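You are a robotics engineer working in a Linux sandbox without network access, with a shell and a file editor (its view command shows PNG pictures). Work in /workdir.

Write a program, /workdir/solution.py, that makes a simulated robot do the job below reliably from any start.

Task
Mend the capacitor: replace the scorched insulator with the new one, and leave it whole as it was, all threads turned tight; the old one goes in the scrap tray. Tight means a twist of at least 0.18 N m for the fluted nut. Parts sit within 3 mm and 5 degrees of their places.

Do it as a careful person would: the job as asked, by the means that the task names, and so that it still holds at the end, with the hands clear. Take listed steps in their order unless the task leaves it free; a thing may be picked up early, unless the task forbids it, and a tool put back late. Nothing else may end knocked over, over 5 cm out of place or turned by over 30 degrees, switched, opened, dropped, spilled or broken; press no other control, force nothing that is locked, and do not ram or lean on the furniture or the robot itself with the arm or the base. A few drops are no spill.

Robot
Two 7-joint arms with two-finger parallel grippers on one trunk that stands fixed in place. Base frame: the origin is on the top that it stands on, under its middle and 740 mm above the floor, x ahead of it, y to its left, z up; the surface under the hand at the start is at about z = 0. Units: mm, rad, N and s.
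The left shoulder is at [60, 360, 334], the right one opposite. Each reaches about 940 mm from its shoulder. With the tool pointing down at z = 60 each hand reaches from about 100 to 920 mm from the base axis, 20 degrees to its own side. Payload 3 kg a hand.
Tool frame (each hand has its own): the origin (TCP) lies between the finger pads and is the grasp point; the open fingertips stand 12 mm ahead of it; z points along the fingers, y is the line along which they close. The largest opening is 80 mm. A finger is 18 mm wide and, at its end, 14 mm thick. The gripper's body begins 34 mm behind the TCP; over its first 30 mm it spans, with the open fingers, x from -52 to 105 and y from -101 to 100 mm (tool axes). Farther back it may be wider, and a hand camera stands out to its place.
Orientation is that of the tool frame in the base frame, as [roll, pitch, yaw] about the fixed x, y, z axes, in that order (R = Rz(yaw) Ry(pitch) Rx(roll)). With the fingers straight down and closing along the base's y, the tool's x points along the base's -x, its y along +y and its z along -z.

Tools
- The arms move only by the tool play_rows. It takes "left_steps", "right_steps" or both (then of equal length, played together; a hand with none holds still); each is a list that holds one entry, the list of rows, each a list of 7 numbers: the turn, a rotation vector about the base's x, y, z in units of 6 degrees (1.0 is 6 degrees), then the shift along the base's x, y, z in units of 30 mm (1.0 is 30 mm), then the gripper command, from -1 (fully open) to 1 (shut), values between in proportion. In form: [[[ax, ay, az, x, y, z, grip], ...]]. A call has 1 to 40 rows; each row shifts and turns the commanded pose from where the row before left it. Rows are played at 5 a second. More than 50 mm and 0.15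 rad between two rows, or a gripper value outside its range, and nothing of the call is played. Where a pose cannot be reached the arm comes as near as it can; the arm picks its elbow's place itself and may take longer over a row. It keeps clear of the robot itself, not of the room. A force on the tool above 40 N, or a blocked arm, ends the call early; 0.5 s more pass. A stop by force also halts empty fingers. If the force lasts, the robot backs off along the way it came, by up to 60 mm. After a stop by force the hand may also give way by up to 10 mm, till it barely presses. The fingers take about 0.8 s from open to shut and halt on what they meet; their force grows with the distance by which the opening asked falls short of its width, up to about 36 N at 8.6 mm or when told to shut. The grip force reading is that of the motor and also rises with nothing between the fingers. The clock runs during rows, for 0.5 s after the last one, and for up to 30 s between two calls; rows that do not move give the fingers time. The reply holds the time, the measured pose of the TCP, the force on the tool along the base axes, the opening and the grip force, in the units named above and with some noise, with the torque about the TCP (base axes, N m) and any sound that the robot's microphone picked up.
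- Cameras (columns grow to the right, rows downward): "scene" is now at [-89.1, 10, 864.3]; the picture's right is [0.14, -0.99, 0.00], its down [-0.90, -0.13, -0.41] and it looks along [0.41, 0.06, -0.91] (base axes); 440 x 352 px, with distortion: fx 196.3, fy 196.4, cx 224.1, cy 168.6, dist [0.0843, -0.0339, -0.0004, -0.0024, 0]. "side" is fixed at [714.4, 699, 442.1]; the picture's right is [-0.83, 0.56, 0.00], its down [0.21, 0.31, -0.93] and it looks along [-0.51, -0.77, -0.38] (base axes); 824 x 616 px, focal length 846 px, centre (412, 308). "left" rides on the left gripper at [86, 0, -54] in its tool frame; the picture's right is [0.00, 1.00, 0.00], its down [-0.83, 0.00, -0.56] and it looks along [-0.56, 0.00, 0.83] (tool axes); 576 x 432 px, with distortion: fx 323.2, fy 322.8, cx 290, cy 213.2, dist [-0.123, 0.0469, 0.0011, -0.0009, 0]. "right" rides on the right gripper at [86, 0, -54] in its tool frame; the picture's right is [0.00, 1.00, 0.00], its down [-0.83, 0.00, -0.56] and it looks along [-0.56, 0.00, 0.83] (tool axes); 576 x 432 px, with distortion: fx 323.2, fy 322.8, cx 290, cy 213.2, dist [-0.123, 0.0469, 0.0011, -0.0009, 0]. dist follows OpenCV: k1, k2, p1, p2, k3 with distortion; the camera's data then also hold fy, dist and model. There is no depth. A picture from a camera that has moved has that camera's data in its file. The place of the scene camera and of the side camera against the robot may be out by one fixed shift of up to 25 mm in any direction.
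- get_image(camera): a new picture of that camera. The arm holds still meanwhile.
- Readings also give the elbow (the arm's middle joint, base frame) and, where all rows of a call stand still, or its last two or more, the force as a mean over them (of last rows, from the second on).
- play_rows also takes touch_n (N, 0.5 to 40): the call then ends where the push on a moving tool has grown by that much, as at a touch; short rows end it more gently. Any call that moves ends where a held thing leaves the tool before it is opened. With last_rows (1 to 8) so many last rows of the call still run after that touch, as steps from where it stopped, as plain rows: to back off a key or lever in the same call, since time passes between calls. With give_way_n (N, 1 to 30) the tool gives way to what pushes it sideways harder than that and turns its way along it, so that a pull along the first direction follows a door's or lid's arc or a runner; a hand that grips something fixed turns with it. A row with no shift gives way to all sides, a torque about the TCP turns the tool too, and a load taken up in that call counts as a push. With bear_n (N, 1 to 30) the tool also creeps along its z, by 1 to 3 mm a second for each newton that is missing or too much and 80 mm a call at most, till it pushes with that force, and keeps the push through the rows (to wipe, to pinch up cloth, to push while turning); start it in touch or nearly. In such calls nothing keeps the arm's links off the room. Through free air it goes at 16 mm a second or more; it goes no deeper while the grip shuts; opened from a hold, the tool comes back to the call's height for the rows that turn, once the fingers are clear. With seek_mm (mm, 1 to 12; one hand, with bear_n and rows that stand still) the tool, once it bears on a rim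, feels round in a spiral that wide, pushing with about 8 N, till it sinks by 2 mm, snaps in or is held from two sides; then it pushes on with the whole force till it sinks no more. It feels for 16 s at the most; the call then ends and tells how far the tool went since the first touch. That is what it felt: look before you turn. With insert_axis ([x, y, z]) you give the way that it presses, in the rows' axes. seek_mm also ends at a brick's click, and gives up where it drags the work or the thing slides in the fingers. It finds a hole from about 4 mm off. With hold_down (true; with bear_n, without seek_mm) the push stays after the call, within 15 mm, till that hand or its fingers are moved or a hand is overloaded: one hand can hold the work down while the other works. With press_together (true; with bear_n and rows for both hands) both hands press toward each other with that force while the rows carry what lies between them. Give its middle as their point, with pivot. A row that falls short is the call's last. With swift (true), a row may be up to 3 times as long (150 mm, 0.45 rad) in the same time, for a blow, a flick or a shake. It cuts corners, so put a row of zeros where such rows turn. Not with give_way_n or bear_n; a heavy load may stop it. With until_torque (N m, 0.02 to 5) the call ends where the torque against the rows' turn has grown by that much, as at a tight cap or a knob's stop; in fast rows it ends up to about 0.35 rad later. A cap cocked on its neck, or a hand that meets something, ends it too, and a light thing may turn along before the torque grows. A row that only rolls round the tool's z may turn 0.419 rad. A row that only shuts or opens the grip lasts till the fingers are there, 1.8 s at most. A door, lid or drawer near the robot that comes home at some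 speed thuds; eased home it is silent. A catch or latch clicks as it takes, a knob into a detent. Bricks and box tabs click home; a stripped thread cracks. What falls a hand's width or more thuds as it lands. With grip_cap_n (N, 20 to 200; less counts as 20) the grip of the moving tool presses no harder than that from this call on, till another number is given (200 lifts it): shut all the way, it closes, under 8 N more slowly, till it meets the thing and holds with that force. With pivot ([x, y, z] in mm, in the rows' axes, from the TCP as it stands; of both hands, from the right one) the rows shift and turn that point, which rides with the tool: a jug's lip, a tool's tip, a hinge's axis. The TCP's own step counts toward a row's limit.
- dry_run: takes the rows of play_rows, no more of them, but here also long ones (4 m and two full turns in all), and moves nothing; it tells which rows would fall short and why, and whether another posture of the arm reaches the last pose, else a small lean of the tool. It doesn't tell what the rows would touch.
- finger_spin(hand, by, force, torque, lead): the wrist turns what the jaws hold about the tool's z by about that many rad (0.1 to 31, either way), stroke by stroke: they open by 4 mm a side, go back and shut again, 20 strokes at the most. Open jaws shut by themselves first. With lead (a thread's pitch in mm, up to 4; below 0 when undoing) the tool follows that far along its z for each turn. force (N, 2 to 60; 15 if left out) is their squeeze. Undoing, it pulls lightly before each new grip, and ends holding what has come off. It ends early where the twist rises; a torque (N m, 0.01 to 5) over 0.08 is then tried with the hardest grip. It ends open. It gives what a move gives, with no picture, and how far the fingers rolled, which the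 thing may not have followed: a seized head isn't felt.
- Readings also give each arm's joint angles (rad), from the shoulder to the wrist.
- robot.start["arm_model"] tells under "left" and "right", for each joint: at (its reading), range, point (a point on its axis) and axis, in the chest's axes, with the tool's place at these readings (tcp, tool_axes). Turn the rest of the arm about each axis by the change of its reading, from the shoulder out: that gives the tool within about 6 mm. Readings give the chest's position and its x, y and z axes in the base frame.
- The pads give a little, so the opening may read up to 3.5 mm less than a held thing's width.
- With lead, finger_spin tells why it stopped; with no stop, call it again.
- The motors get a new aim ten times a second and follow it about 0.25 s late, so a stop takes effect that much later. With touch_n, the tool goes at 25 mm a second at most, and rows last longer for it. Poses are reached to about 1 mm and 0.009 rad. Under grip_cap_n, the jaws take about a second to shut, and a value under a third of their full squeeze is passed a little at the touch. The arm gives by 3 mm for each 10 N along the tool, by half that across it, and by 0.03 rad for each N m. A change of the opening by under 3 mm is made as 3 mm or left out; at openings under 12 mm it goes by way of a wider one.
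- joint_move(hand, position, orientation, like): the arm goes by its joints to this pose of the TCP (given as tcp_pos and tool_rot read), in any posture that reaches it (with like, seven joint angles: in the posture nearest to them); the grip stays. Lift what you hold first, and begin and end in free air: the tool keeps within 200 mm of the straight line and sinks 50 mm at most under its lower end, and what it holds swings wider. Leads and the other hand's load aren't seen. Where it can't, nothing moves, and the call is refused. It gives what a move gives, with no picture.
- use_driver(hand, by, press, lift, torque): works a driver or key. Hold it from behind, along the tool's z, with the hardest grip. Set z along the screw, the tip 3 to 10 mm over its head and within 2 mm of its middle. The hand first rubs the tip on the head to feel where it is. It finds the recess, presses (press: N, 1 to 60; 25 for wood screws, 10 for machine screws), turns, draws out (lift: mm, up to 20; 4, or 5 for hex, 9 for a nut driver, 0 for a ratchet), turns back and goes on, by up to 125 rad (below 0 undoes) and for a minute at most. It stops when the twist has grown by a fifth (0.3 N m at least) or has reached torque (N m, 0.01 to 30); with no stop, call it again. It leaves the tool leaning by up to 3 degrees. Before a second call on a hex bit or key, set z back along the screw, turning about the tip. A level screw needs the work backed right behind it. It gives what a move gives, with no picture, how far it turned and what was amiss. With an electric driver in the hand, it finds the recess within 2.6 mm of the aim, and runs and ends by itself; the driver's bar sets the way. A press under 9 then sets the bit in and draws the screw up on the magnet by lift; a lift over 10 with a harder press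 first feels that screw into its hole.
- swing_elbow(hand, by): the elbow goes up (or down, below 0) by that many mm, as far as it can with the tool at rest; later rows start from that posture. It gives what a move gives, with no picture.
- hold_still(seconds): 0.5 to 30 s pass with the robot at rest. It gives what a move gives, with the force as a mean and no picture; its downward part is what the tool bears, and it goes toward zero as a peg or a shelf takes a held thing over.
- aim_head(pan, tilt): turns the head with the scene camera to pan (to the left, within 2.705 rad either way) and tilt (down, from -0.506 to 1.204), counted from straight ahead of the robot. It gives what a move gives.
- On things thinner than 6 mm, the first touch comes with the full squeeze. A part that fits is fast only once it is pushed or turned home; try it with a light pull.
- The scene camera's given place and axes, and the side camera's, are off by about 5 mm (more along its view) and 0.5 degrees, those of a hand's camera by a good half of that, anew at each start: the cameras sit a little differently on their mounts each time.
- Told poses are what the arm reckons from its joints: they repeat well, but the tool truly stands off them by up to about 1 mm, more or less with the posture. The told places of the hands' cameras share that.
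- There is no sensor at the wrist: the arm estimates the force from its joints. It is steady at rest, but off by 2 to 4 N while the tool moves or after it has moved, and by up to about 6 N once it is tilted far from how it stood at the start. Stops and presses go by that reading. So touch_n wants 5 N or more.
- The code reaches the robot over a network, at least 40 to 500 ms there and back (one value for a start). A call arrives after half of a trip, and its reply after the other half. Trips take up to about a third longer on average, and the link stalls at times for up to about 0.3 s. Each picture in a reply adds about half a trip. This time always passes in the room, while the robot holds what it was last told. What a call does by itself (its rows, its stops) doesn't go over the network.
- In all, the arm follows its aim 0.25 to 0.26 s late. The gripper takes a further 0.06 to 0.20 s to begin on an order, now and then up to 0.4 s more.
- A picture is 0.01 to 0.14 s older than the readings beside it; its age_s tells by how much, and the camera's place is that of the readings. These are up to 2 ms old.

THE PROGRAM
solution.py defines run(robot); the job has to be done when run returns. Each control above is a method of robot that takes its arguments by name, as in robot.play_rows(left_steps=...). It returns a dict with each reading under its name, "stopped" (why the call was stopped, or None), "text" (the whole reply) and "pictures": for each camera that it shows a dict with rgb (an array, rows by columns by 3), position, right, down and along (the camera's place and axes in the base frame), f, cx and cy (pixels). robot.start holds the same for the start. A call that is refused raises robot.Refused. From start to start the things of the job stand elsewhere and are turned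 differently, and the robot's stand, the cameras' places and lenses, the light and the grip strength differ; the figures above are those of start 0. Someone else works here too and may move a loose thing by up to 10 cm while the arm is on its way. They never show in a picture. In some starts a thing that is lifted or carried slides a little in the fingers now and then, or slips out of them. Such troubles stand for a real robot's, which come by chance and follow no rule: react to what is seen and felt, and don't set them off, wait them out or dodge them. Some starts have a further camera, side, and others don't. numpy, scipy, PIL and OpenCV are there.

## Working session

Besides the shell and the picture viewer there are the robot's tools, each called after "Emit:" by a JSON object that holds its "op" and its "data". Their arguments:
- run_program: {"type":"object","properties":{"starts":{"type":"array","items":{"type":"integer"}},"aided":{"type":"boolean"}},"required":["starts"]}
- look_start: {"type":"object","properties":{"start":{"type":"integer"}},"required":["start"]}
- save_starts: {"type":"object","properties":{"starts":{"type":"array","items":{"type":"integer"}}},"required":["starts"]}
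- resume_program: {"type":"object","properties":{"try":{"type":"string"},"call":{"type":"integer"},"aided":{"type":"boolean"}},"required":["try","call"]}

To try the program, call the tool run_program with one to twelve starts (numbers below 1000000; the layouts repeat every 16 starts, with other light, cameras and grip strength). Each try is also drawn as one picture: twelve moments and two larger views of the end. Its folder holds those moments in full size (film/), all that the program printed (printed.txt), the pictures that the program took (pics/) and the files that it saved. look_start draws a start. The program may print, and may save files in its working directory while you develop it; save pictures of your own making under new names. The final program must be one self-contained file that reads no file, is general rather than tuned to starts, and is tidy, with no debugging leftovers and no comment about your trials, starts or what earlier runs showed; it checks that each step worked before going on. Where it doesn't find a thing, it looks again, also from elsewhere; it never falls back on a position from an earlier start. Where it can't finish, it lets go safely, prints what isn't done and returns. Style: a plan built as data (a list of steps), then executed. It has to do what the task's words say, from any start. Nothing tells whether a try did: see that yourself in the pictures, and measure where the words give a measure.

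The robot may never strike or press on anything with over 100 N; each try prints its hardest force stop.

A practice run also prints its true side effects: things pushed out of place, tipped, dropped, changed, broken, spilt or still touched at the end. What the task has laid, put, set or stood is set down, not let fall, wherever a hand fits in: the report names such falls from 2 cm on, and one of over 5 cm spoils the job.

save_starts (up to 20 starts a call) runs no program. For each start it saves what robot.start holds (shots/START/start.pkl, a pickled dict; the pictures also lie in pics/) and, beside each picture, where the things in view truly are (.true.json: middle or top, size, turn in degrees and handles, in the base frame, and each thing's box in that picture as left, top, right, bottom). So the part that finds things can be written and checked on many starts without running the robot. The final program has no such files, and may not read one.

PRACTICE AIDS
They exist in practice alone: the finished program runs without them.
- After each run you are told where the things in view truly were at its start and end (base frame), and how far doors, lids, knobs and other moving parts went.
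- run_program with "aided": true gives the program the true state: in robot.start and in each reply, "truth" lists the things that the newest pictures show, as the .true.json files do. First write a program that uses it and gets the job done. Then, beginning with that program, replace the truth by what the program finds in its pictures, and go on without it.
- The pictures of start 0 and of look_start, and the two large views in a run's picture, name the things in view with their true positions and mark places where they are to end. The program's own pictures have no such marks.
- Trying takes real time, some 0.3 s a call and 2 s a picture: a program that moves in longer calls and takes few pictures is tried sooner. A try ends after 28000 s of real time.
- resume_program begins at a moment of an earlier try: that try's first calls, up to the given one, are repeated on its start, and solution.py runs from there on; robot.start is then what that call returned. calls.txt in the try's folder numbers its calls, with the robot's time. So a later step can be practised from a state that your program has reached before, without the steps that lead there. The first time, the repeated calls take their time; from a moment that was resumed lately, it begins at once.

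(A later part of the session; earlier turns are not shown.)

View /tmp/scenes0.png

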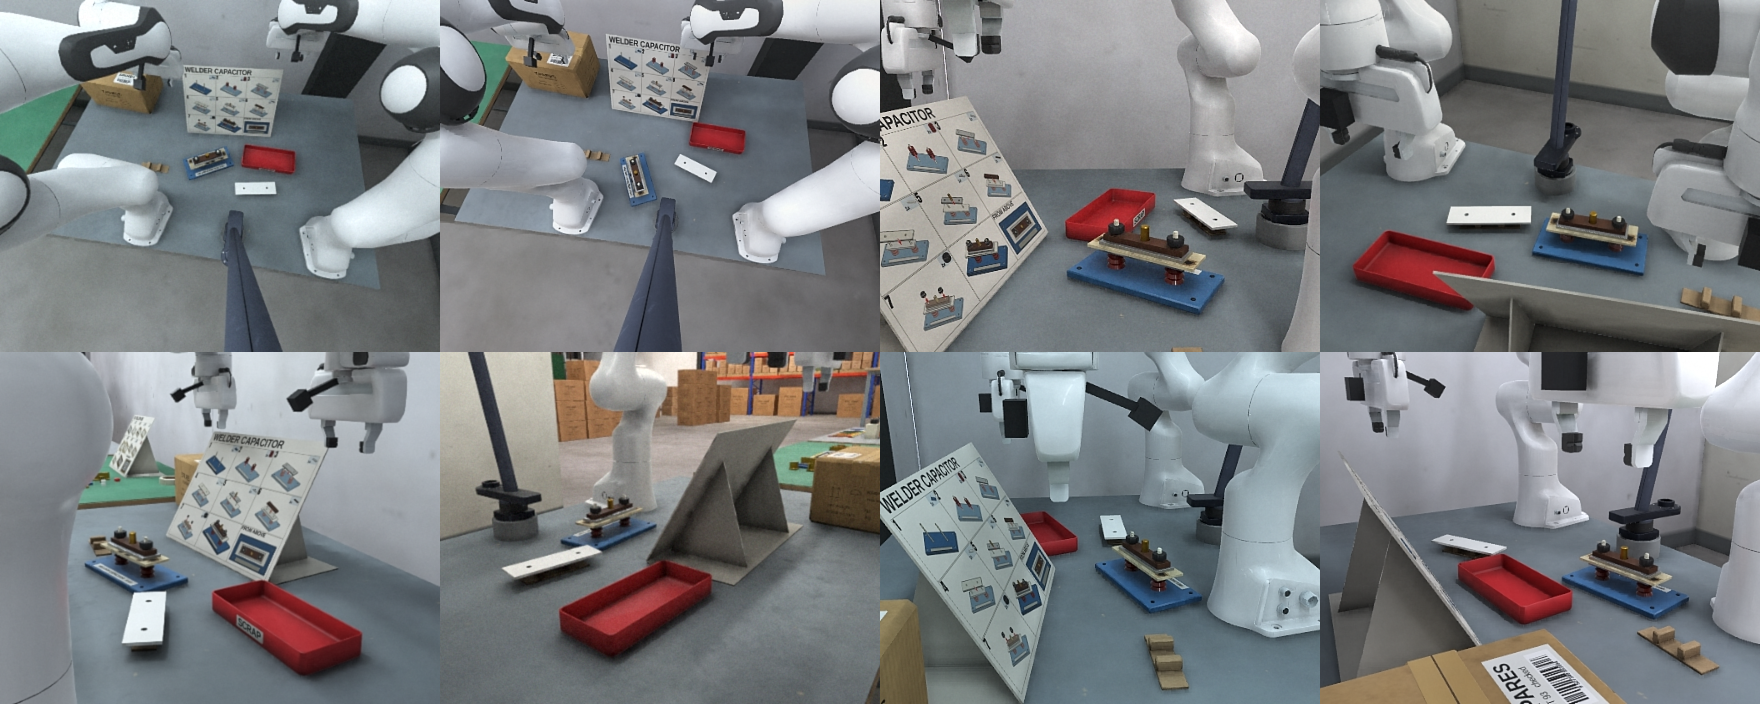

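View /tmp/scenes1.png

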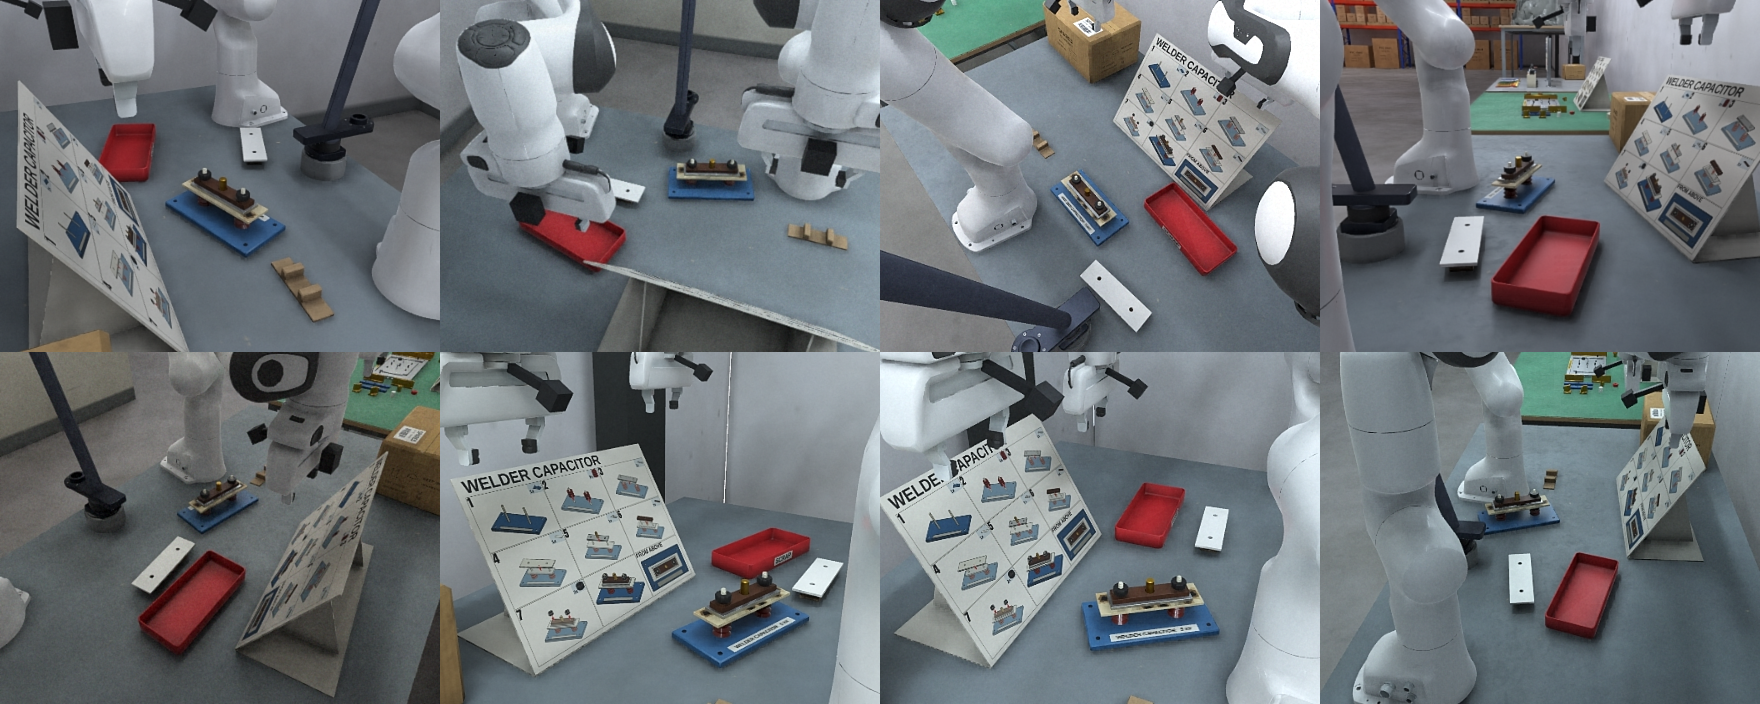

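```bash
cd /workdir; cat > /tmp/z.py <<'E'
import json,pickle
from PIL import Image
M=Image.new('RGB',(1600,1000))
k=0
for s in range(16):
    T=json.load(open(f'shots/{s}/pics/000_side.true.json'))['things']
    im=Image.fromarray(pickle.load(open(f'shots/{s}/start.pkl','rb'))['pictures']['side']['rgb'])
    st=pickle.load(open(f'shots/{s}/start.pkl','rb'))['pictures']['side']
    print(s, st['position'], st['f'], [(t['name'],t.get('box')) for t in T if t['name'] in('capacitor chassis','leaflet')])
    for t in T:
        if t['name']=='capacitor chassis' and 'box' in t and t['box'][2]-t['box'][0]>200 and k<4:
            b=t['box']; cx=(b[0]+b[2])//2; cy=(b[1]+b[3])//2
            M.paste(im.crop((cx-160,cy-100,cx+160,cy+100)).resize((800,500),Image.LANCZOS),((k%2)*800,(k//2)*500)); k+=1
M.save('/tmp/a.png')
E
python3 /tmp/z.py
```

```text
0 [714.4 699.  442.1] 846.2 [('capacitor chassis', [323, 359, 583, 518]), ('leaflet', [0, 209, 393, 616])]
1 [ 426.1 -869.3 1004.6] 846.2 [('capacitor chassis', [281, 170, 422, 251]), ('leaflet', [531, 122, 678, 368])]
2 [ -45.8 -392.   704.9] 735.4 [('capacitor chassis', [329, 350, 511, 442]), ('leaflet', [502, 92, 742, 436])]
3 [ -57.2  197.3 1001.3] 679.2 [('capacitor chassis', [311, 343, 477, 473]), ('leaflet', [94, 79, 416, 356])]
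4 [228.5 715.1 748.3] 846.2 [('capacitor chassis', [453, 352, 578, 537]), ('leaflet', [55, 166, 370, 616])]
5 [ -53.2 -375.   860.7] 750.2 [('capacitor chassis', [366, 341, 512, 498]), ('leaflet', [435, 66, 719, 422])]
6 [-179.4 -170.5  919.1] 846.2 [('capacitor chassis', [189, 363, 384, 470]), ('leaflet', [195, 15, 499, 351])]
7 [-254.8 -313.9  827.6] 846.2 [('capacitor chassis', [274, 421, 469, 566]), ('leaflet', [437, 106, 789, 460])]
8 [-46.1 785.2 960.7] 846.2 [('capacitor chassis', [445, 312, 542, 446]), ('leaflet', [168, 111, 461, 463])]
9 [ -89.3  156.7 1003.5] 627.2 [('capacitor chassis', [318, 339, 472, 462]), ('leaflet', [164, 51, 419, 265])]
10 [ -9.1 728.4 774.7] 761.9 [('capacitor chassis', [392, 373, 538, 541]), ('leaflet', [87, 97, 410, 473])]
11 [  765.6 -1051.9  1095.9] 846.2 [('capacitor chassis', [389, 255, 498, 336]), ('leaflet', [524, 204, 650, 469])]
12 [  -4.9  152.6 1039.8] 834.6 [('capacitor chassis', [193, 320, 379, 427]), ('leaflet', [48, 0, 459, 235])]
13 [ 877.4  498.2 1170.4] 846.2 [('capacitor chassis', [380, 292, 518, 427]), ('leaflet', [201, 366, 530, 616])]
14 [ 414.5 -898.7  760.9] 846.2 [('capacitor chassis', [368, 242, 517, 327]), ('leaflet', [546, 115, 693, 413])]
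15 [-220.4 -420.1  795.2] 840.4 [('capacitor chassis', [280, 319, 455, 460]), ('leaflet', [436, 35, 766, 372])]
```

View /tmp/a.png

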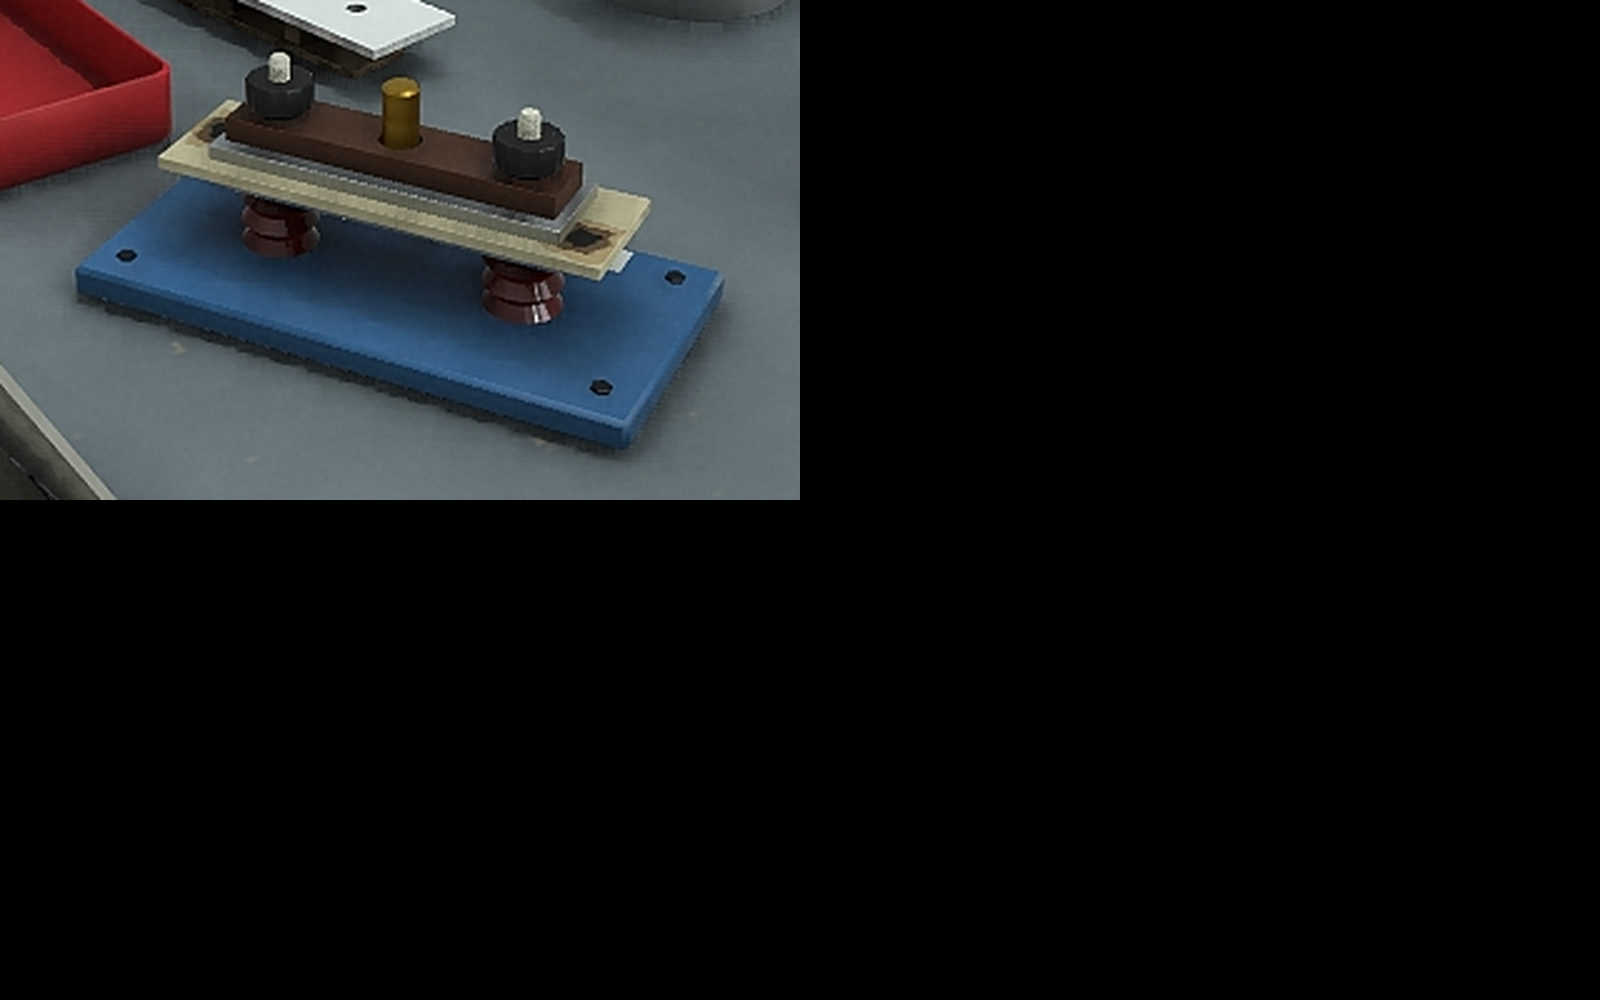

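```bash
mkdir -p /workdir/dev; cd /workdir; cat > dev/lib0.py <<'E'
import numpy as np, pickle, math
from scipy.spatial.transform import Rotation as Rot
def down(yaw, tilt=0.0):
    """tool down; yaw = direction (base) of tool -x, i.e. where the camera looks"""
    R=Rot.from_euler('xyz',[np.pi,0,yaw+np.pi])
    return R*Rot.from_euler('y',tilt)
class Bot:
    def __init__(s,robot):
        s.r=robot; s.last=robot.start; s.grip={'left':-1,'right':-1}; s.n=0
    def pose(s,h):
        return np.array(s.last[h+'_tcp_pos'],float), Rot.from_euler('xyz',s.last[h+'_tool_rot'])
    def call(s,name,**k):
        r=getattr(s.r,name)(**k)
        if 'right_tcp_pos' in r: s.last=r
        return r
    def show(s,tag,h):
        r=s.last
        print(tag,'t',r['clock'],r[h+'_tcp_pos'],r[h+'_tool_rot'],'F',r[h+'_ft_force'],'T',r[h+'_torque'],'w',r[h+'_width'],r[h+'_finger_force'],'q',r[h+'_joint angles'],'stop',r['stopped'])
    def move(s,h,p,R=None,step=40,rstep=0.14,grip=None,pad=0,**k):
        p0,R0=s.pose(h)
        if R is None: R=R0
        if grip is not None: s.grip[h]=grip
        d=np.array(p,float)-p0; w=(R*R0.inv()).as_rotvec()
        n=max(1,int(np.ceil(max(np.linalg.norm(d)/step,np.linalg.norm(w)/rstep))))
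        rows=[[*(np.degrees(w)/6/n),*(d/30/n),s.grip[h]]]*n+[[0]*6+[s.grip[h]]]*pad
        for i in range(0,len(rows),40):
            r=s.call('play_rows',**{h+'_steps':[[list(map(float,x)) for x in rows[i:i+40]]]},**k)
            if r['stopped']: break
        return r
    def setgrip(s,h,w,n=2,**k):
        s.grip[h]=1-2*w/80
        return s.call('play_rows',**{h+'_steps':[[[0]*6+[s.grip[h]]]*n]},**k)
    def pic(s,c,tag=''):
        r=s.r.get_image(camera=c)
        p=r['pictures'][c]; s.n+=1
        pickle.dump(dict(pic=p,last={k:v for k,v in s.last.items() if k!='pictures'},reply={k:v for k,v in r.items() if k!='pictures'}),open(f'p{s.n:03d}_{c}_{tag}.pkl','wb'))
        return p
def truth(robot,name):
    return [t for t in robot.start['truth'] if t['name']==name]
E
cat dev/lib0.py > solution.py; cat >> solution.py <<'E'
def run(robot):
    b=Bot(robot)
    print(robot.start['truth'])
    print([m for m in dir(robot) if not m.startswith('_')])
    c=truth(robot,'capacitor chassis')[0]; C=np.array(c['centre']); yaw=np.radians(c['yaw'])
    h='right'
    r=b.move(h,[400,-100,380],down(0)); print(r['text']); print(r.keys(), r['pictures'].keys())
    r=b.move(h,[400,94,280],down(0,-0.3)); b.show('a',h); b.pic(h,'leaf')
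    r=b.move(h,[440,170,230],down(0,-0.3)); b.show('a',h); b.pic(h,'leaf')
    r=b.move(h,[440,10,230],down(0,-0.3)); b.show('a',h); b.pic(h,'leaf')
    r=b.move(h,[400,170,160],down(0,-0.3)); b.show('a',h); b.pic(h,'leaf')
    r=b.move(h,[400,10,160],down(0,-0.3)); b.show('a',h); b.pic(h,'leaf')
    r=b.move(h,[250,100,250],down(0)); b.show('a',h); b.pic(h,'cap')
    y=yaw+np.pi/2
    r=b.move(h,[C[0],C[1],160],down(y)); b.show('a',h); b.pic(h,'cap')
    r=b.move(h,[C[0],C[1],115],down(y)); b.show('a',h); b.pic(h,'cap'); b.pic('side')
    y=yaw+np.pi
    r=b.move(h,[C[0],C[1],160],down(y)); b.show('a',h); b.pic(h,'cap')
    r=b.move(h,[C[0],C[1],115],down(y)); b.show('a',h); b.pic(h,'cap'); b.pic('side')
    for w in (54,40,26,10,0):
        r=b.setgrip(h,w); b.show('g',h); b.pic(h,'g'); b.pic('side')
    print(robot.get_image(camera='right')['text'])
E
```

```text
(no output)
```

Emit:
{"op": "run_program", "data": {"starts": [0], "aided": true}}

```text
start 0: the program ran to its end; ended at 44 s after 39 calls; force stops 0; side effects: none; picture: runs/002_start0/film.png
truly, at the start (base frame, mm): capacitor chassis middle [302.0, 158.0, 46.0], turned -61.0 degrees; stand-off middle [278.0, 202.0, 28.0], turned -61.0 degrees; stand-off middle [326.0, 114.0, 28.0], turned -61.0 degrees; lower plate middle [302.0, 158.0, 45.0], turned -61.0 degrees; new insulator middle [202.0, -71.0, 25.0], turned -80.0 degrees; terminal plate middle [302.0, 158.0, 72.0], turned -61.0 degrees; clamp bridge middle [302.0, 158.0, 64.0], turned -61.0 degrees; fluted nut middle [278.0, 202.0, 76.0], turned -61.0 degrees; fluted nut middle [326.0, 114.0, 76.0], turned -61.0 degrees; scorched insulator middle [302.0, 158.0, 50.0], turned -61.0 degrees; scrap top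 [357.0, -118.0, 4.0], turned -91.0 degrees; leaflet middle [570.0, 94.0, 133.0], turned -85.0 degrees; plate rest middle [240.0, 400.0, 11.0], turned -90.0 degrees; scrap tray middle [357.0, -118.0, 18.0], turned -91.0 degrees
truly, at the end (base frame, mm): capacitor chassis middle [302.0, 158.0, 46.0], turned -61.0 degrees; stand-off middle [278.0, 202.0, 28.0], turned -61.0 degrees; stand-off middle [326.0, 114.0, 28.0], turned -61.0 degrees; lower plate middle [302.0, 158.0, 45.0], turned -61.0 degrees; new insulator middle [202.0, -71.0, 25.0], turned -80.0 degrees; terminal plate middle [302.0, 158.0, 72.0], turned -61.0 degrees; clamp bridge middle [302.0, 158.0, 64.0], turned -61.0 degrees; fluted nut middle [278.0, 202.0, 76.0], turned -61.0 degrees; fluted nut middle [326.0, 114.0, 76.0], turned -61.0 degrees; scorched insulator middle [302.0, 158.0, 50.0], turned -61.0 degrees; scrap top [357.0, -118.0, 4.0], turned -91.0 degrees; leaflet middle [570.0, 94.0, 133.0], turned -85.0 degrees; insulator rest middle [202.0, -71.0, 11.0], turned -80.0 degrees; plate rest middle [240.0, 400.0, 11.0], turned -90.0 degrees; scrap tray middle [357.0, -118.0, 18.0], turned -91.0 degrees
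280.1] [-3.141, 0.3, 3.138] F [0.4, -1.4, 0.7] T [0.25, 0.0, 0.25] w 80.0 0.0 q [0.48, 0.051, 0.504, 2.203, -0.4, 0.766, 1.257] stop None
a t 6.7 [441.0, 169.7, 229.5] [3.141, 0.298, -3.136] F [-0.7, 0.6, 0.8] T [0.11, -0.08, 0.28] w 80.0 0.0 q [0.567, 0.393, 0.461, 1.897, -0.595, 0.808, 1.377] stop None
a t 8.8 [440.7, 9.8, 230.5] [3.133, 0.302, 3.138] F [1.1, 0.4, 0.5] T [0.03, 0.11, 0.24] w 80.0 0.1 q [0.365, 0.019, 0.429, 2.396, -0.424, 0.548, 1.141] stop None
a t 11.4 [399.7, 170.5, 159.6] [-3.131, 0.299, 3.142] F [0.1, -0.2, 2.1] T [0.22, 0.08, 0.06] w 80.0 0.0 q [0.634, 0.461, 0.429, 1.981, -0.717, 0.71, 1.559] stop None
a t 14.0 [400.6, 9.8, 160.2] [3.138, 0.3, 3.138] F [-0.2, 0.7, 1.3] T [0.05, -0.04, 0.1] w 80.0 0.1 q [0.433, 0.122, 0.386, 2.48, -0.681, 0.421, 1.422] stop None
a t 17.2 [250.5, 100.1, 250.4] [-3.14, 0.0, -3.136] F [0.0, 0.0, -1.5] T [0.04, -0.06, 0.17] w 80.0 0.0 q [0.572, -0.049, 0.604, 2.344, 0.037, 0.84, 1.147] stop None
a t 19.5 [302.2, 157.7, 159.8] [3.139, -0.003, -2.639] F [0.5, 1.5, 1.8] T [-0.13, 0.02, 0.23] w 80.0 0.0 q [0.583, 0.365, 0.557, 2.131, -0.283, 0.719, 0.822] stop None
a t 21.5 [301.7, 158.0, 114.8] [3.136, 0.002, -2.635] F [0.7, -1.5, 1.2] T [0.14, 0.12, 0.16] w 80.0 0.0 q [0.627, 0.457, 0.501, 2.133, -0.363, 0.628, 0.874] stop None
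a t 26.7 [301.2, 158.6, 161.0] [-3.135, 0.003, -1.063] F [-0.7, -0.7, -1.0] T [0.4, -0.04, 0.22] w 80.0 0.1 q [0.323, 0.452, 0.831, 2.122, -0.489, 0.757, -0.613] stop None
a t 28.6 [302.0, 157.2, 114.9] [-3.138, -0.005, -1.063] F [0.3, -0.3, 1.9] T [0.12, 0.03, 0.31] w 80.0 0.1 q [0.393, 0.543, 0.742, 2.114, -0.586, 0.696, -0.552] stop None
g t 31.5 [301.9, 157.1, 115.1] [-3.138, -0.005, -1.063] F [0.4, -0.2, 1.9] T [0.12, 0.05, 0.3] w 54.0 0.0 q [0.393, 0.543, 0.742, 2.115, -0.585, 0.695, -0.552] stop None
g t 34.1 [301.9, 157.1, 115.1] [-3.138, -0.005, -1.063] F [0.4, -0.2, 1.9] T [0.12, 0.04, 0.3] w 40.0 0.0 q [0.393, 0.543, 0.742, 2.115, -0.585, 0.695, -0.552] stop None
g t 36.8 [302.0, 157.1, 115.1] [-3.138, -0.005, -1.063] F [0.3, -0.4, 2.0] T [0.13, 0.03, 0.3] w 26.0 0.0 q [0.393, 0.543, 0.742, 2.115, -0.585, 0.695, -0.552] stop None
g t 39.4 [301.9, 157.1, 115.1] [-3.138, -0.005, -1.063] F [0.3, -0.2, 1.8] T [0.11, 0.03, 0.3] w 10.0 0.0 q [0.393, 0.543, 0.742, 2.115, -0.585, 0.695, -0.552] stop None
g t 42.1 [302.0, 157.1, 115.1] [-3.138, -0.005, -1.063] F [0.5, -0.4, 1.8] T [0.13, 0.06, 0.3] w 0.0 28.0 q [0.393, 0.543, 0.742, 2.115, -0.585, 0.695, -0.552] stop None
taken
```

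```bash
cd /workdir; ls runs/002_start0 runs/002_start0/pics; head -c 4500 runs/002_start0/printed.txt | tail -c 2600; cat runs/002_start0/calls.txt | head -20
cat > dev/mont.py <<'E'
import sys,pickle,numpy as np
from PIL import Image,ImageDraw
def load(f):
    if f.endswith('.pkl'):
        d=pickle.load(open(f,'rb')); return Image.fromarray((d['pic'] if 'pic' in d else d)['rgb'])
    return Image.open(f).convert('RGB')
out=sys.argv[1]; cols=int(sys.argv[2]); sc=float(sys.argv[3]); fs=sys.argv[4:]
ims=[load(f) for f in fs]
W=int(max(i.width for i in ims)*sc);H=int(max(i.height for i in ims)*sc)
M=Image.new('RGB',(W*cols,H*((len(ims)+cols-1)//cols)))
for k,(i,f) in enumerate(zip(ims,fs)):
    i=i.resize((int(i.width*sc),int(i.height*sc)),Image.LANCZOS)
    ImageDraw.Draw(i).text((3,3),f[-40:],fill=(255,255,0))
    M.paste(i,((k%cols)*W,(k//cols)*H))
M.save(out)
E
python3 - <<'E'
import pickle,glob
from PIL import Image
fs=sorted(glob.glob('/workdir/runs/002_start0/p*leaf.pkl'))
M=Image.new('RGB',(1728,1296))
for k,f in enumerate(fs[1:]):
    M.paste(Image.fromarray(pickle.load(open(f,'rb'))['pic']['rgb']).rotate(180).resize((864,648),Image.LANCZOS),((k%2)*864,(k//2)*648))
M.save('/tmp/a.png')
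E
```

```text
runs/002_start0:
calls.txt
film
film.png
p001_right_leaf.pkl
p002_right_leaf.pkl
p003_right_leaf.pkl
p004_right_leaf.pkl
p005_right_leaf.pkl
p006_right_cap.pkl
p007_right_cap.pkl
p008_right_cap.pkl
p009_side_.pkl
p010_right_cap.pkl
p011_right_cap.pkl
p012_side_.pkl
p013_right_g.pkl
p014_side_.pkl
p015_right_g.pkl
p016_side_.pkl
p017_right_g.pkl
p018_side_.pkl
p019_right_g.pkl
p020_side_.pkl
p021_right_g.pkl
p022_side_.pkl
pics
printed.txt
solution.py

runs/002_start0/pics:
000_left.json
000_left.png
000_right.json
000_right.png
000_scene.json
000_scene.png
000_side.json
000_side.png
003_right.json
003_right.png
006_right.json
006_right.png
008_right.json
008_right.png
010_right.json
010_right.png
013_right.json
013_right.png
016_right.json
016_right.png
018_right.json
018_right.png
020_right.json
020_right.png
021_side.json
021_side.png
024_right.json
024_right.png
027_right.json
027_right.png
028_side.json
028_side.png
030_right.json
030_right.png
031_side.json
031_side.png
034_right.json
034_right.png
035_side.json
035_side.png
037_right.json
037_right.png
038_side.json
038_side.png
041_right.json
041_right.png
042_side.json
042_side.png
044_right.json
044_right.png
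045_side.json
045_side.png
046_right.json
046_right.png
fused', 'start']
clock: 2.3
left_tcp_pos: [410.0, 327.4, 358.3]
left_tool_rot: [3.141, 0.0, 3.141]
left_ft_force: [0.4, 0.3, 1.2]
left_torque: [-0.05, 0.04, 0.02]
left_width: 80.0
left_finger_force: 0.1
left_joint angles: [0.091, -0.641, 0.002, 2.606, 0.002, 1.176, 0.093]
left_elbow: [-62.0, 371.0, 637.0]
right_tcp_pos: [400.3, -99.8, 379.5]
right_tool_rot: [3.142, 0.002, -3.141]
right_ft_force: [-1.0, -0.5, 0.2]
right_torque: [0.22, -0.02, -0.03]
right_width: 80.0
right_finger_force: 0.0
right_joint angles: [0.44, -0.405, 0.19, 2.36, 0.08, 1.18, 0.585]
right_elbow: [8.1, -367.0, 656.1]
right joints allow a turn about the tool's z of: [1.571, -5.236]
chest position: [-0.1, -0.0, 334.1]
chest axes: [[1.0, -0.0001, 0.0], [0.0001, 1.0, 0.0], [0.0, 0.0, 1.0]]
head pan, tilt: [0.14, 1.145]
dict_keys(['stopped', 'text', 'clock', 'left_tcp_pos', 'left_tool_rot', 'left_ft_force', 'left_torque', 'left_width', 'left_finger_force', 'left_joint angles', 'left_elbow', 'right_tcp_pos', 'right_tool_rot', 'right_ft_force', 'right_torque', 'right_width', 'right_finger_force', 'right_joint angles', 'right_elbow', "right joints allow a turn about the tool's z of", 'chest position', 'chest axes', 'head pan, tilt', 'truth', 'pictures']) dict_keys([])
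a t 4.4 [398.7, 93.9, 280.1] [-3.141, 0.3, 3.138] F [0.4, -1.4, 0.7] T [0.25, 0.0, 0.25] w 80.0 0.0 q [0.48, 0.051, 0.504, 2.203, -0.4, 0.766, 1.257] stop None
a t 6.7 [441.0, 169.7, 229.5] [3.141, 0.298, -3.136] F [-0.7, 0.6, 0.8] T [0.11, -0.08, 0.28] w 80.0 0.0 q [0.567, 0.393, 0.461, 1.897, -0.595, 0.808, 1.377] stop None
a t 8.8 [440.7, 9.8, 230.5] [3.133, 0.302, 3.138] F [1.1, 0.4, 0.5] T [0.03, 0.11, 0.24] w 80.0 0.1 q [0.365, 0.019, 0.429, 2.396, -0.424, 0.548, 1.141] stop None
a t 11.4 [399.7, 170.5, 159.6] [-3.131, 0.299, 3.142] F [0.1, -0.2, 2.1] T [0.22, 0.08, 0.06] w 80.0 0.0 q [0.634, 0.461, 0.429, 1.981, -0.717, 0.71, 1.559] stop None
a t 14.0 [400.6, 9.8, 160.2] [3.138, 0.3, 3.138] F [-0.2, 0.7, 1.3] T [0.05, -0.04, 0.1] w 80.0 0.1 q [0.433, 0.122, 0.386, 2.48, -0.681, 0.421, 1.422] stop None
a t 17.2 [250.5, 100.1, 250.4] [-3.14, 0.0, -3.136] F [0.0, 0.0, -1.5] T [0.04, -0.06, 0.17] w 80.0 0.0 q [0.572, -0.049, 0.604, 2.344, 0.037, 0.84, 1.147] stop None
a t 19.5 [302.2, 157.7, 159.8] [3.139, -0.003, -2.639] F [0.5, 1.5, 1.8] T [-0.13, 0.02, 0.23] w 80.0 0.0 q [0.583, 0.365, 0.557, 2.131, -0.283, 0.719, 0.822] stop None
a t 21.5 [301.7, 158.0, 114.8] [3.136, 0.002, -2.635] F [0.7, -1.5, 1.2] T [0.14, 0.12, 0.16] w 80.0 0.0 q [0.627, 0.457, 0.501, 2.133, -0.363, 0.628, 0.874] stop None
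a t 26.7 [301.2, 158.6, 1611 2.3 s play_rows
2 4.4 s play_rows
3 4.8 s get_image
4 6.7 s play_rows
5 7.0 s get_image
6 8.8 s play_rows
7 9.2 s get_image
8 11.4 s play_rows
9 11.8 s get_image
10 14.0 s play_rows
11 14.4 s get_image
12 17.2 s play_rows
13 17.6 s get_image
14 19.5 s play_rows
15 19.9 s get_image
16 21.5 s play_rows
17 21.9 s get_image
18 22.5 s get_image
19 26.7 s play_rows
20 27.1 s get_image
```

View /tmp/a.png

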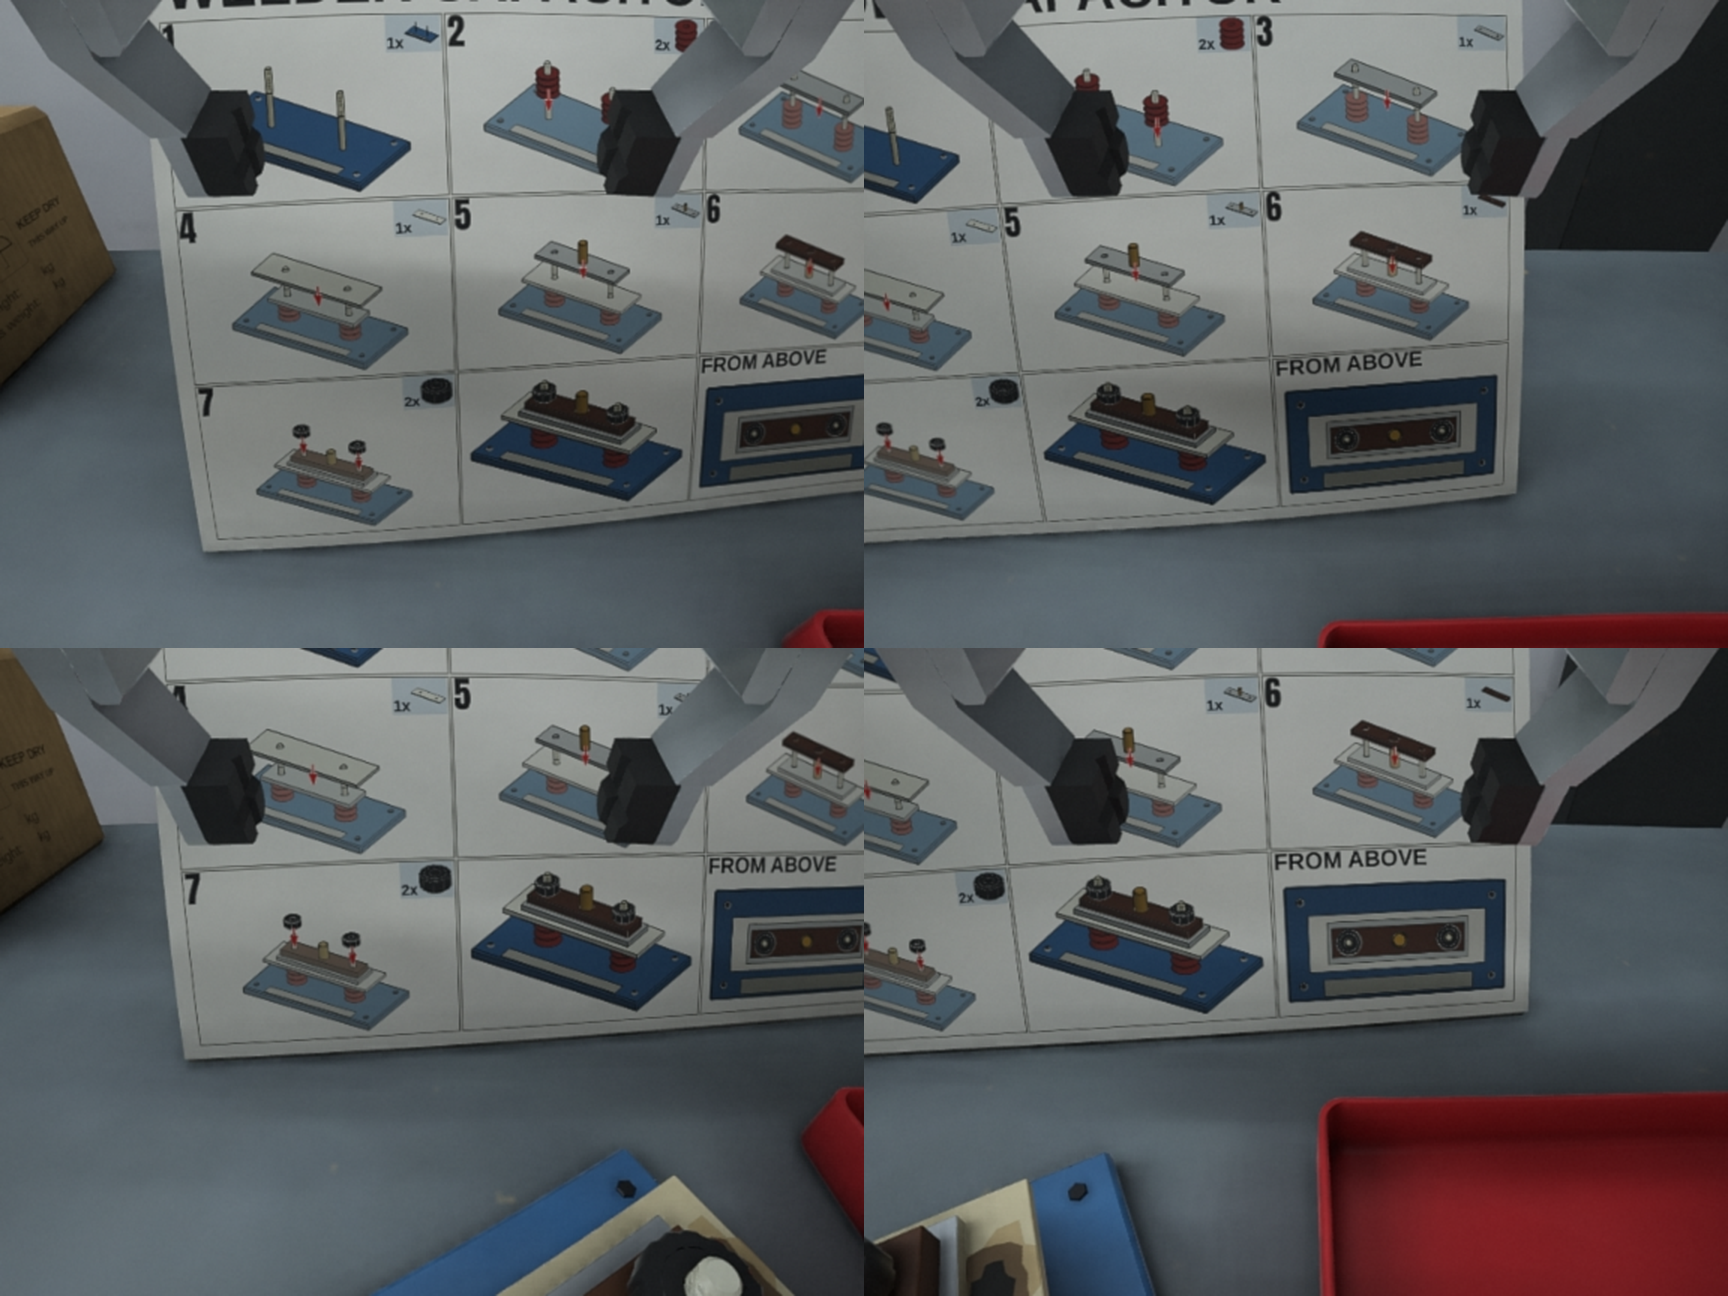

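```bash
cd /workdir/runs/002_start0; python3 ../../dev/mont.py /tmp/a.png 3 1 p006* p007* p008* p010* p011* p017*; python3 - <<'E'
import pickle
from PIL import Image
M=Image.new('RGB',(1600,900))
for k,f in enumerate(['p009_side_.pkl','p018_side_.pkl']):
    M.paste(Image.fromarray(pickle.load(open(f,'rb'))['pic']['rgb']).crop((250,50,650,500)).resize((800,900),Image.LANCZOS),(k*800,0))
M.save('/tmp/b.png')
E
```

```text
(no output)
```

View /tmp/a.png

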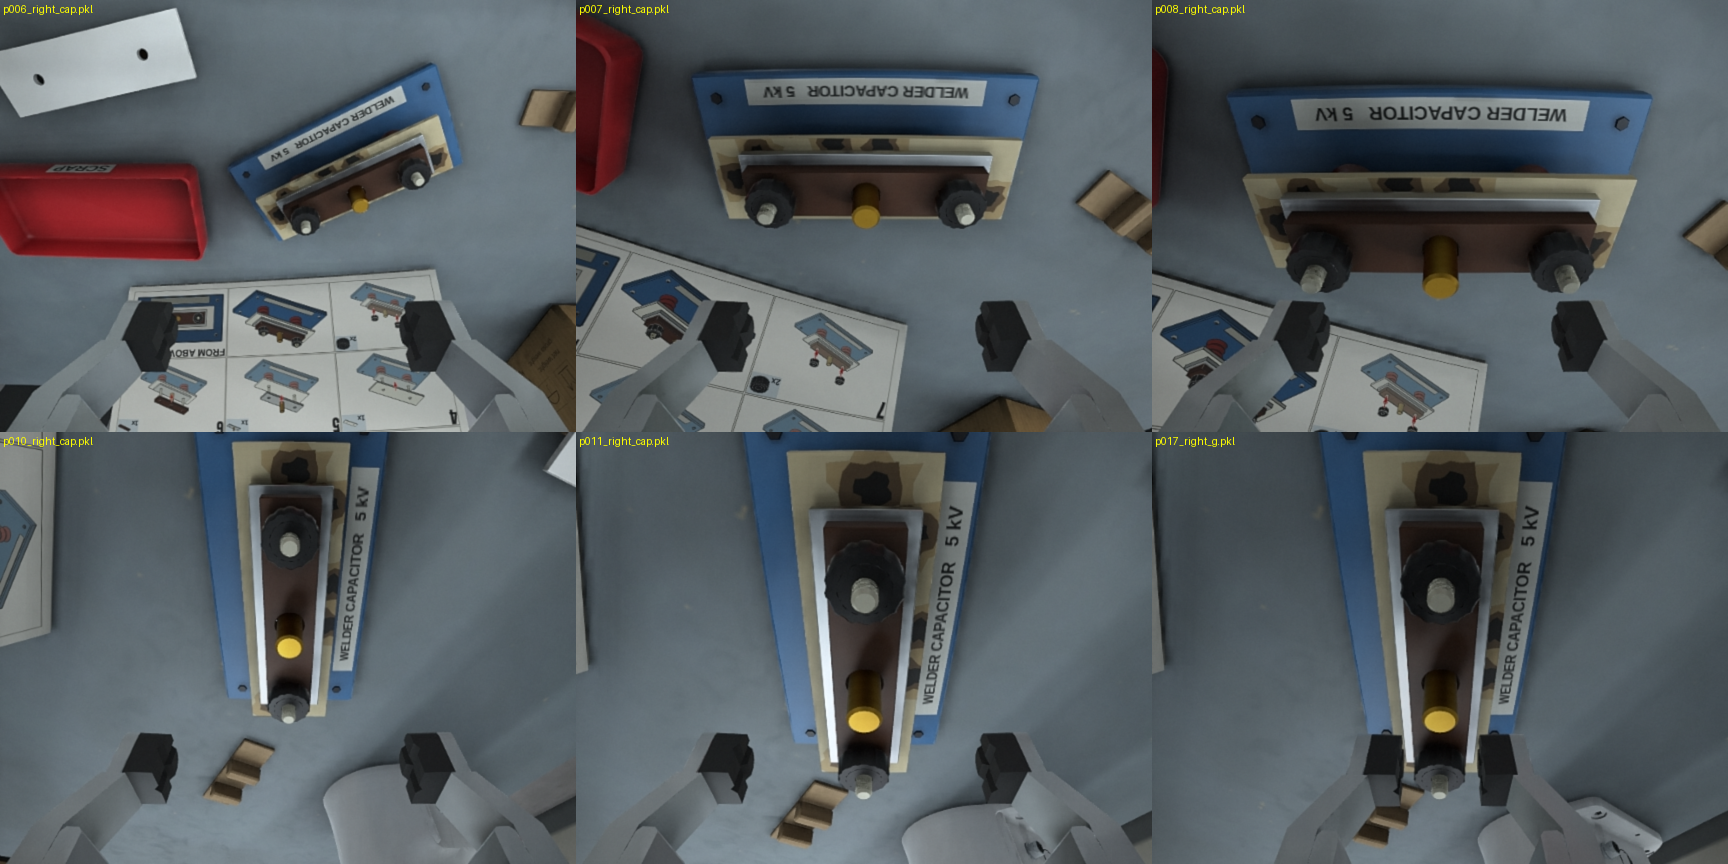

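View /tmp/b.png

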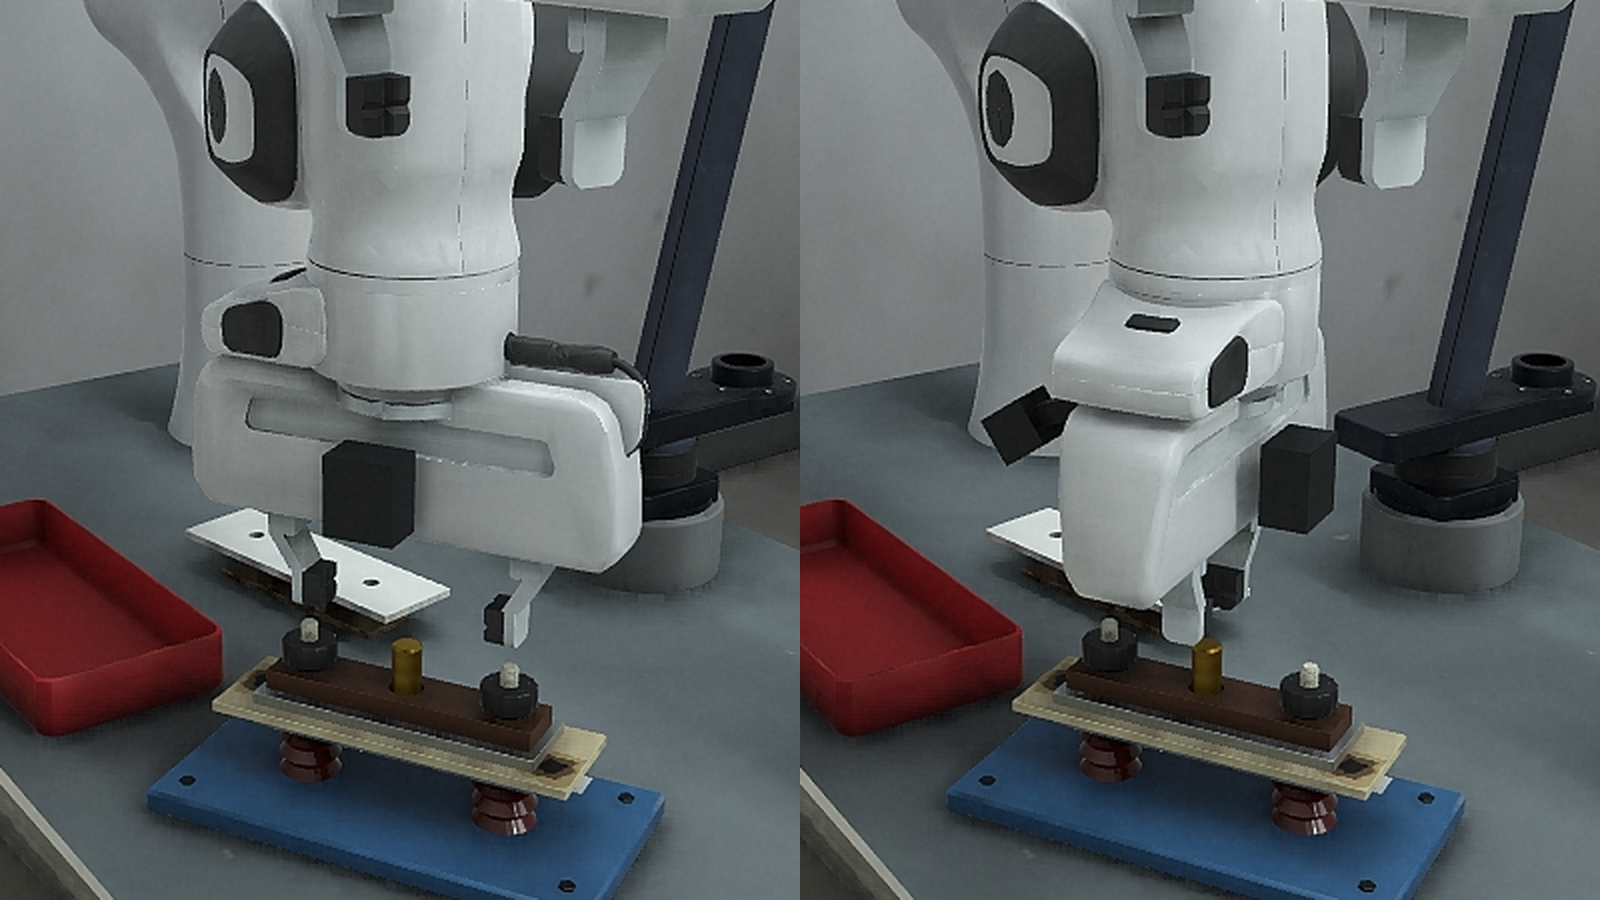

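```bash
cd /workdir; cat dev/lib0.py > solution.py; cat >> solution.py <<'E'
def extra(r):
    return [l for l in r['text'].split('\n') if not l.startswith(('left_','right_','chest','head','clock'))]
def run(robot):
    b=Bot(robot)
    c=truth(robot,'capacitor chassis')[0]; C=np.array(c['centre']); yaw=np.radians(c['yaw'])
    u=np.array([np.cos(yaw),np.sin(yaw),0])
    h='right'
    b.move(h,[400,-100,380],down(0))
    N=C+50*u
    y=yaw+np.pi
    b.move(h,[N[0],N[1],150],down(y),grip=-0.2); b.show('a',h)
    b.move(h,[N[0],N[1],110],down(y),pad=1); b.show('a',h); b.pic(h,'nut')
    b.move(h,[N[0],N[1],83],down(y),step=10,pad=2); b.show('a',h); b.pic(h,'nut')
    for i in range(8):
        r=b.call('finger_spin',hand=h,by=-6.28,force=30,torque=1.0,lead=-2.0); b.show('spin',h); print(extra(r))
        r=robot.get_image(camera=h)
        print([(t['centre'],t['yaw'],t['tilt']) for t in r['truth'] if t['name']=='fluted nut'])
        if b.last[h+'_finger_force']>3: break
    b.pic('side')
    p,R=b.pose(h)
    b.move(h,p+[0,0,30],grip=1,step=10); b.show('up',h); b.pic(h); b.pic('side')
E
```

```text
(no output)
```

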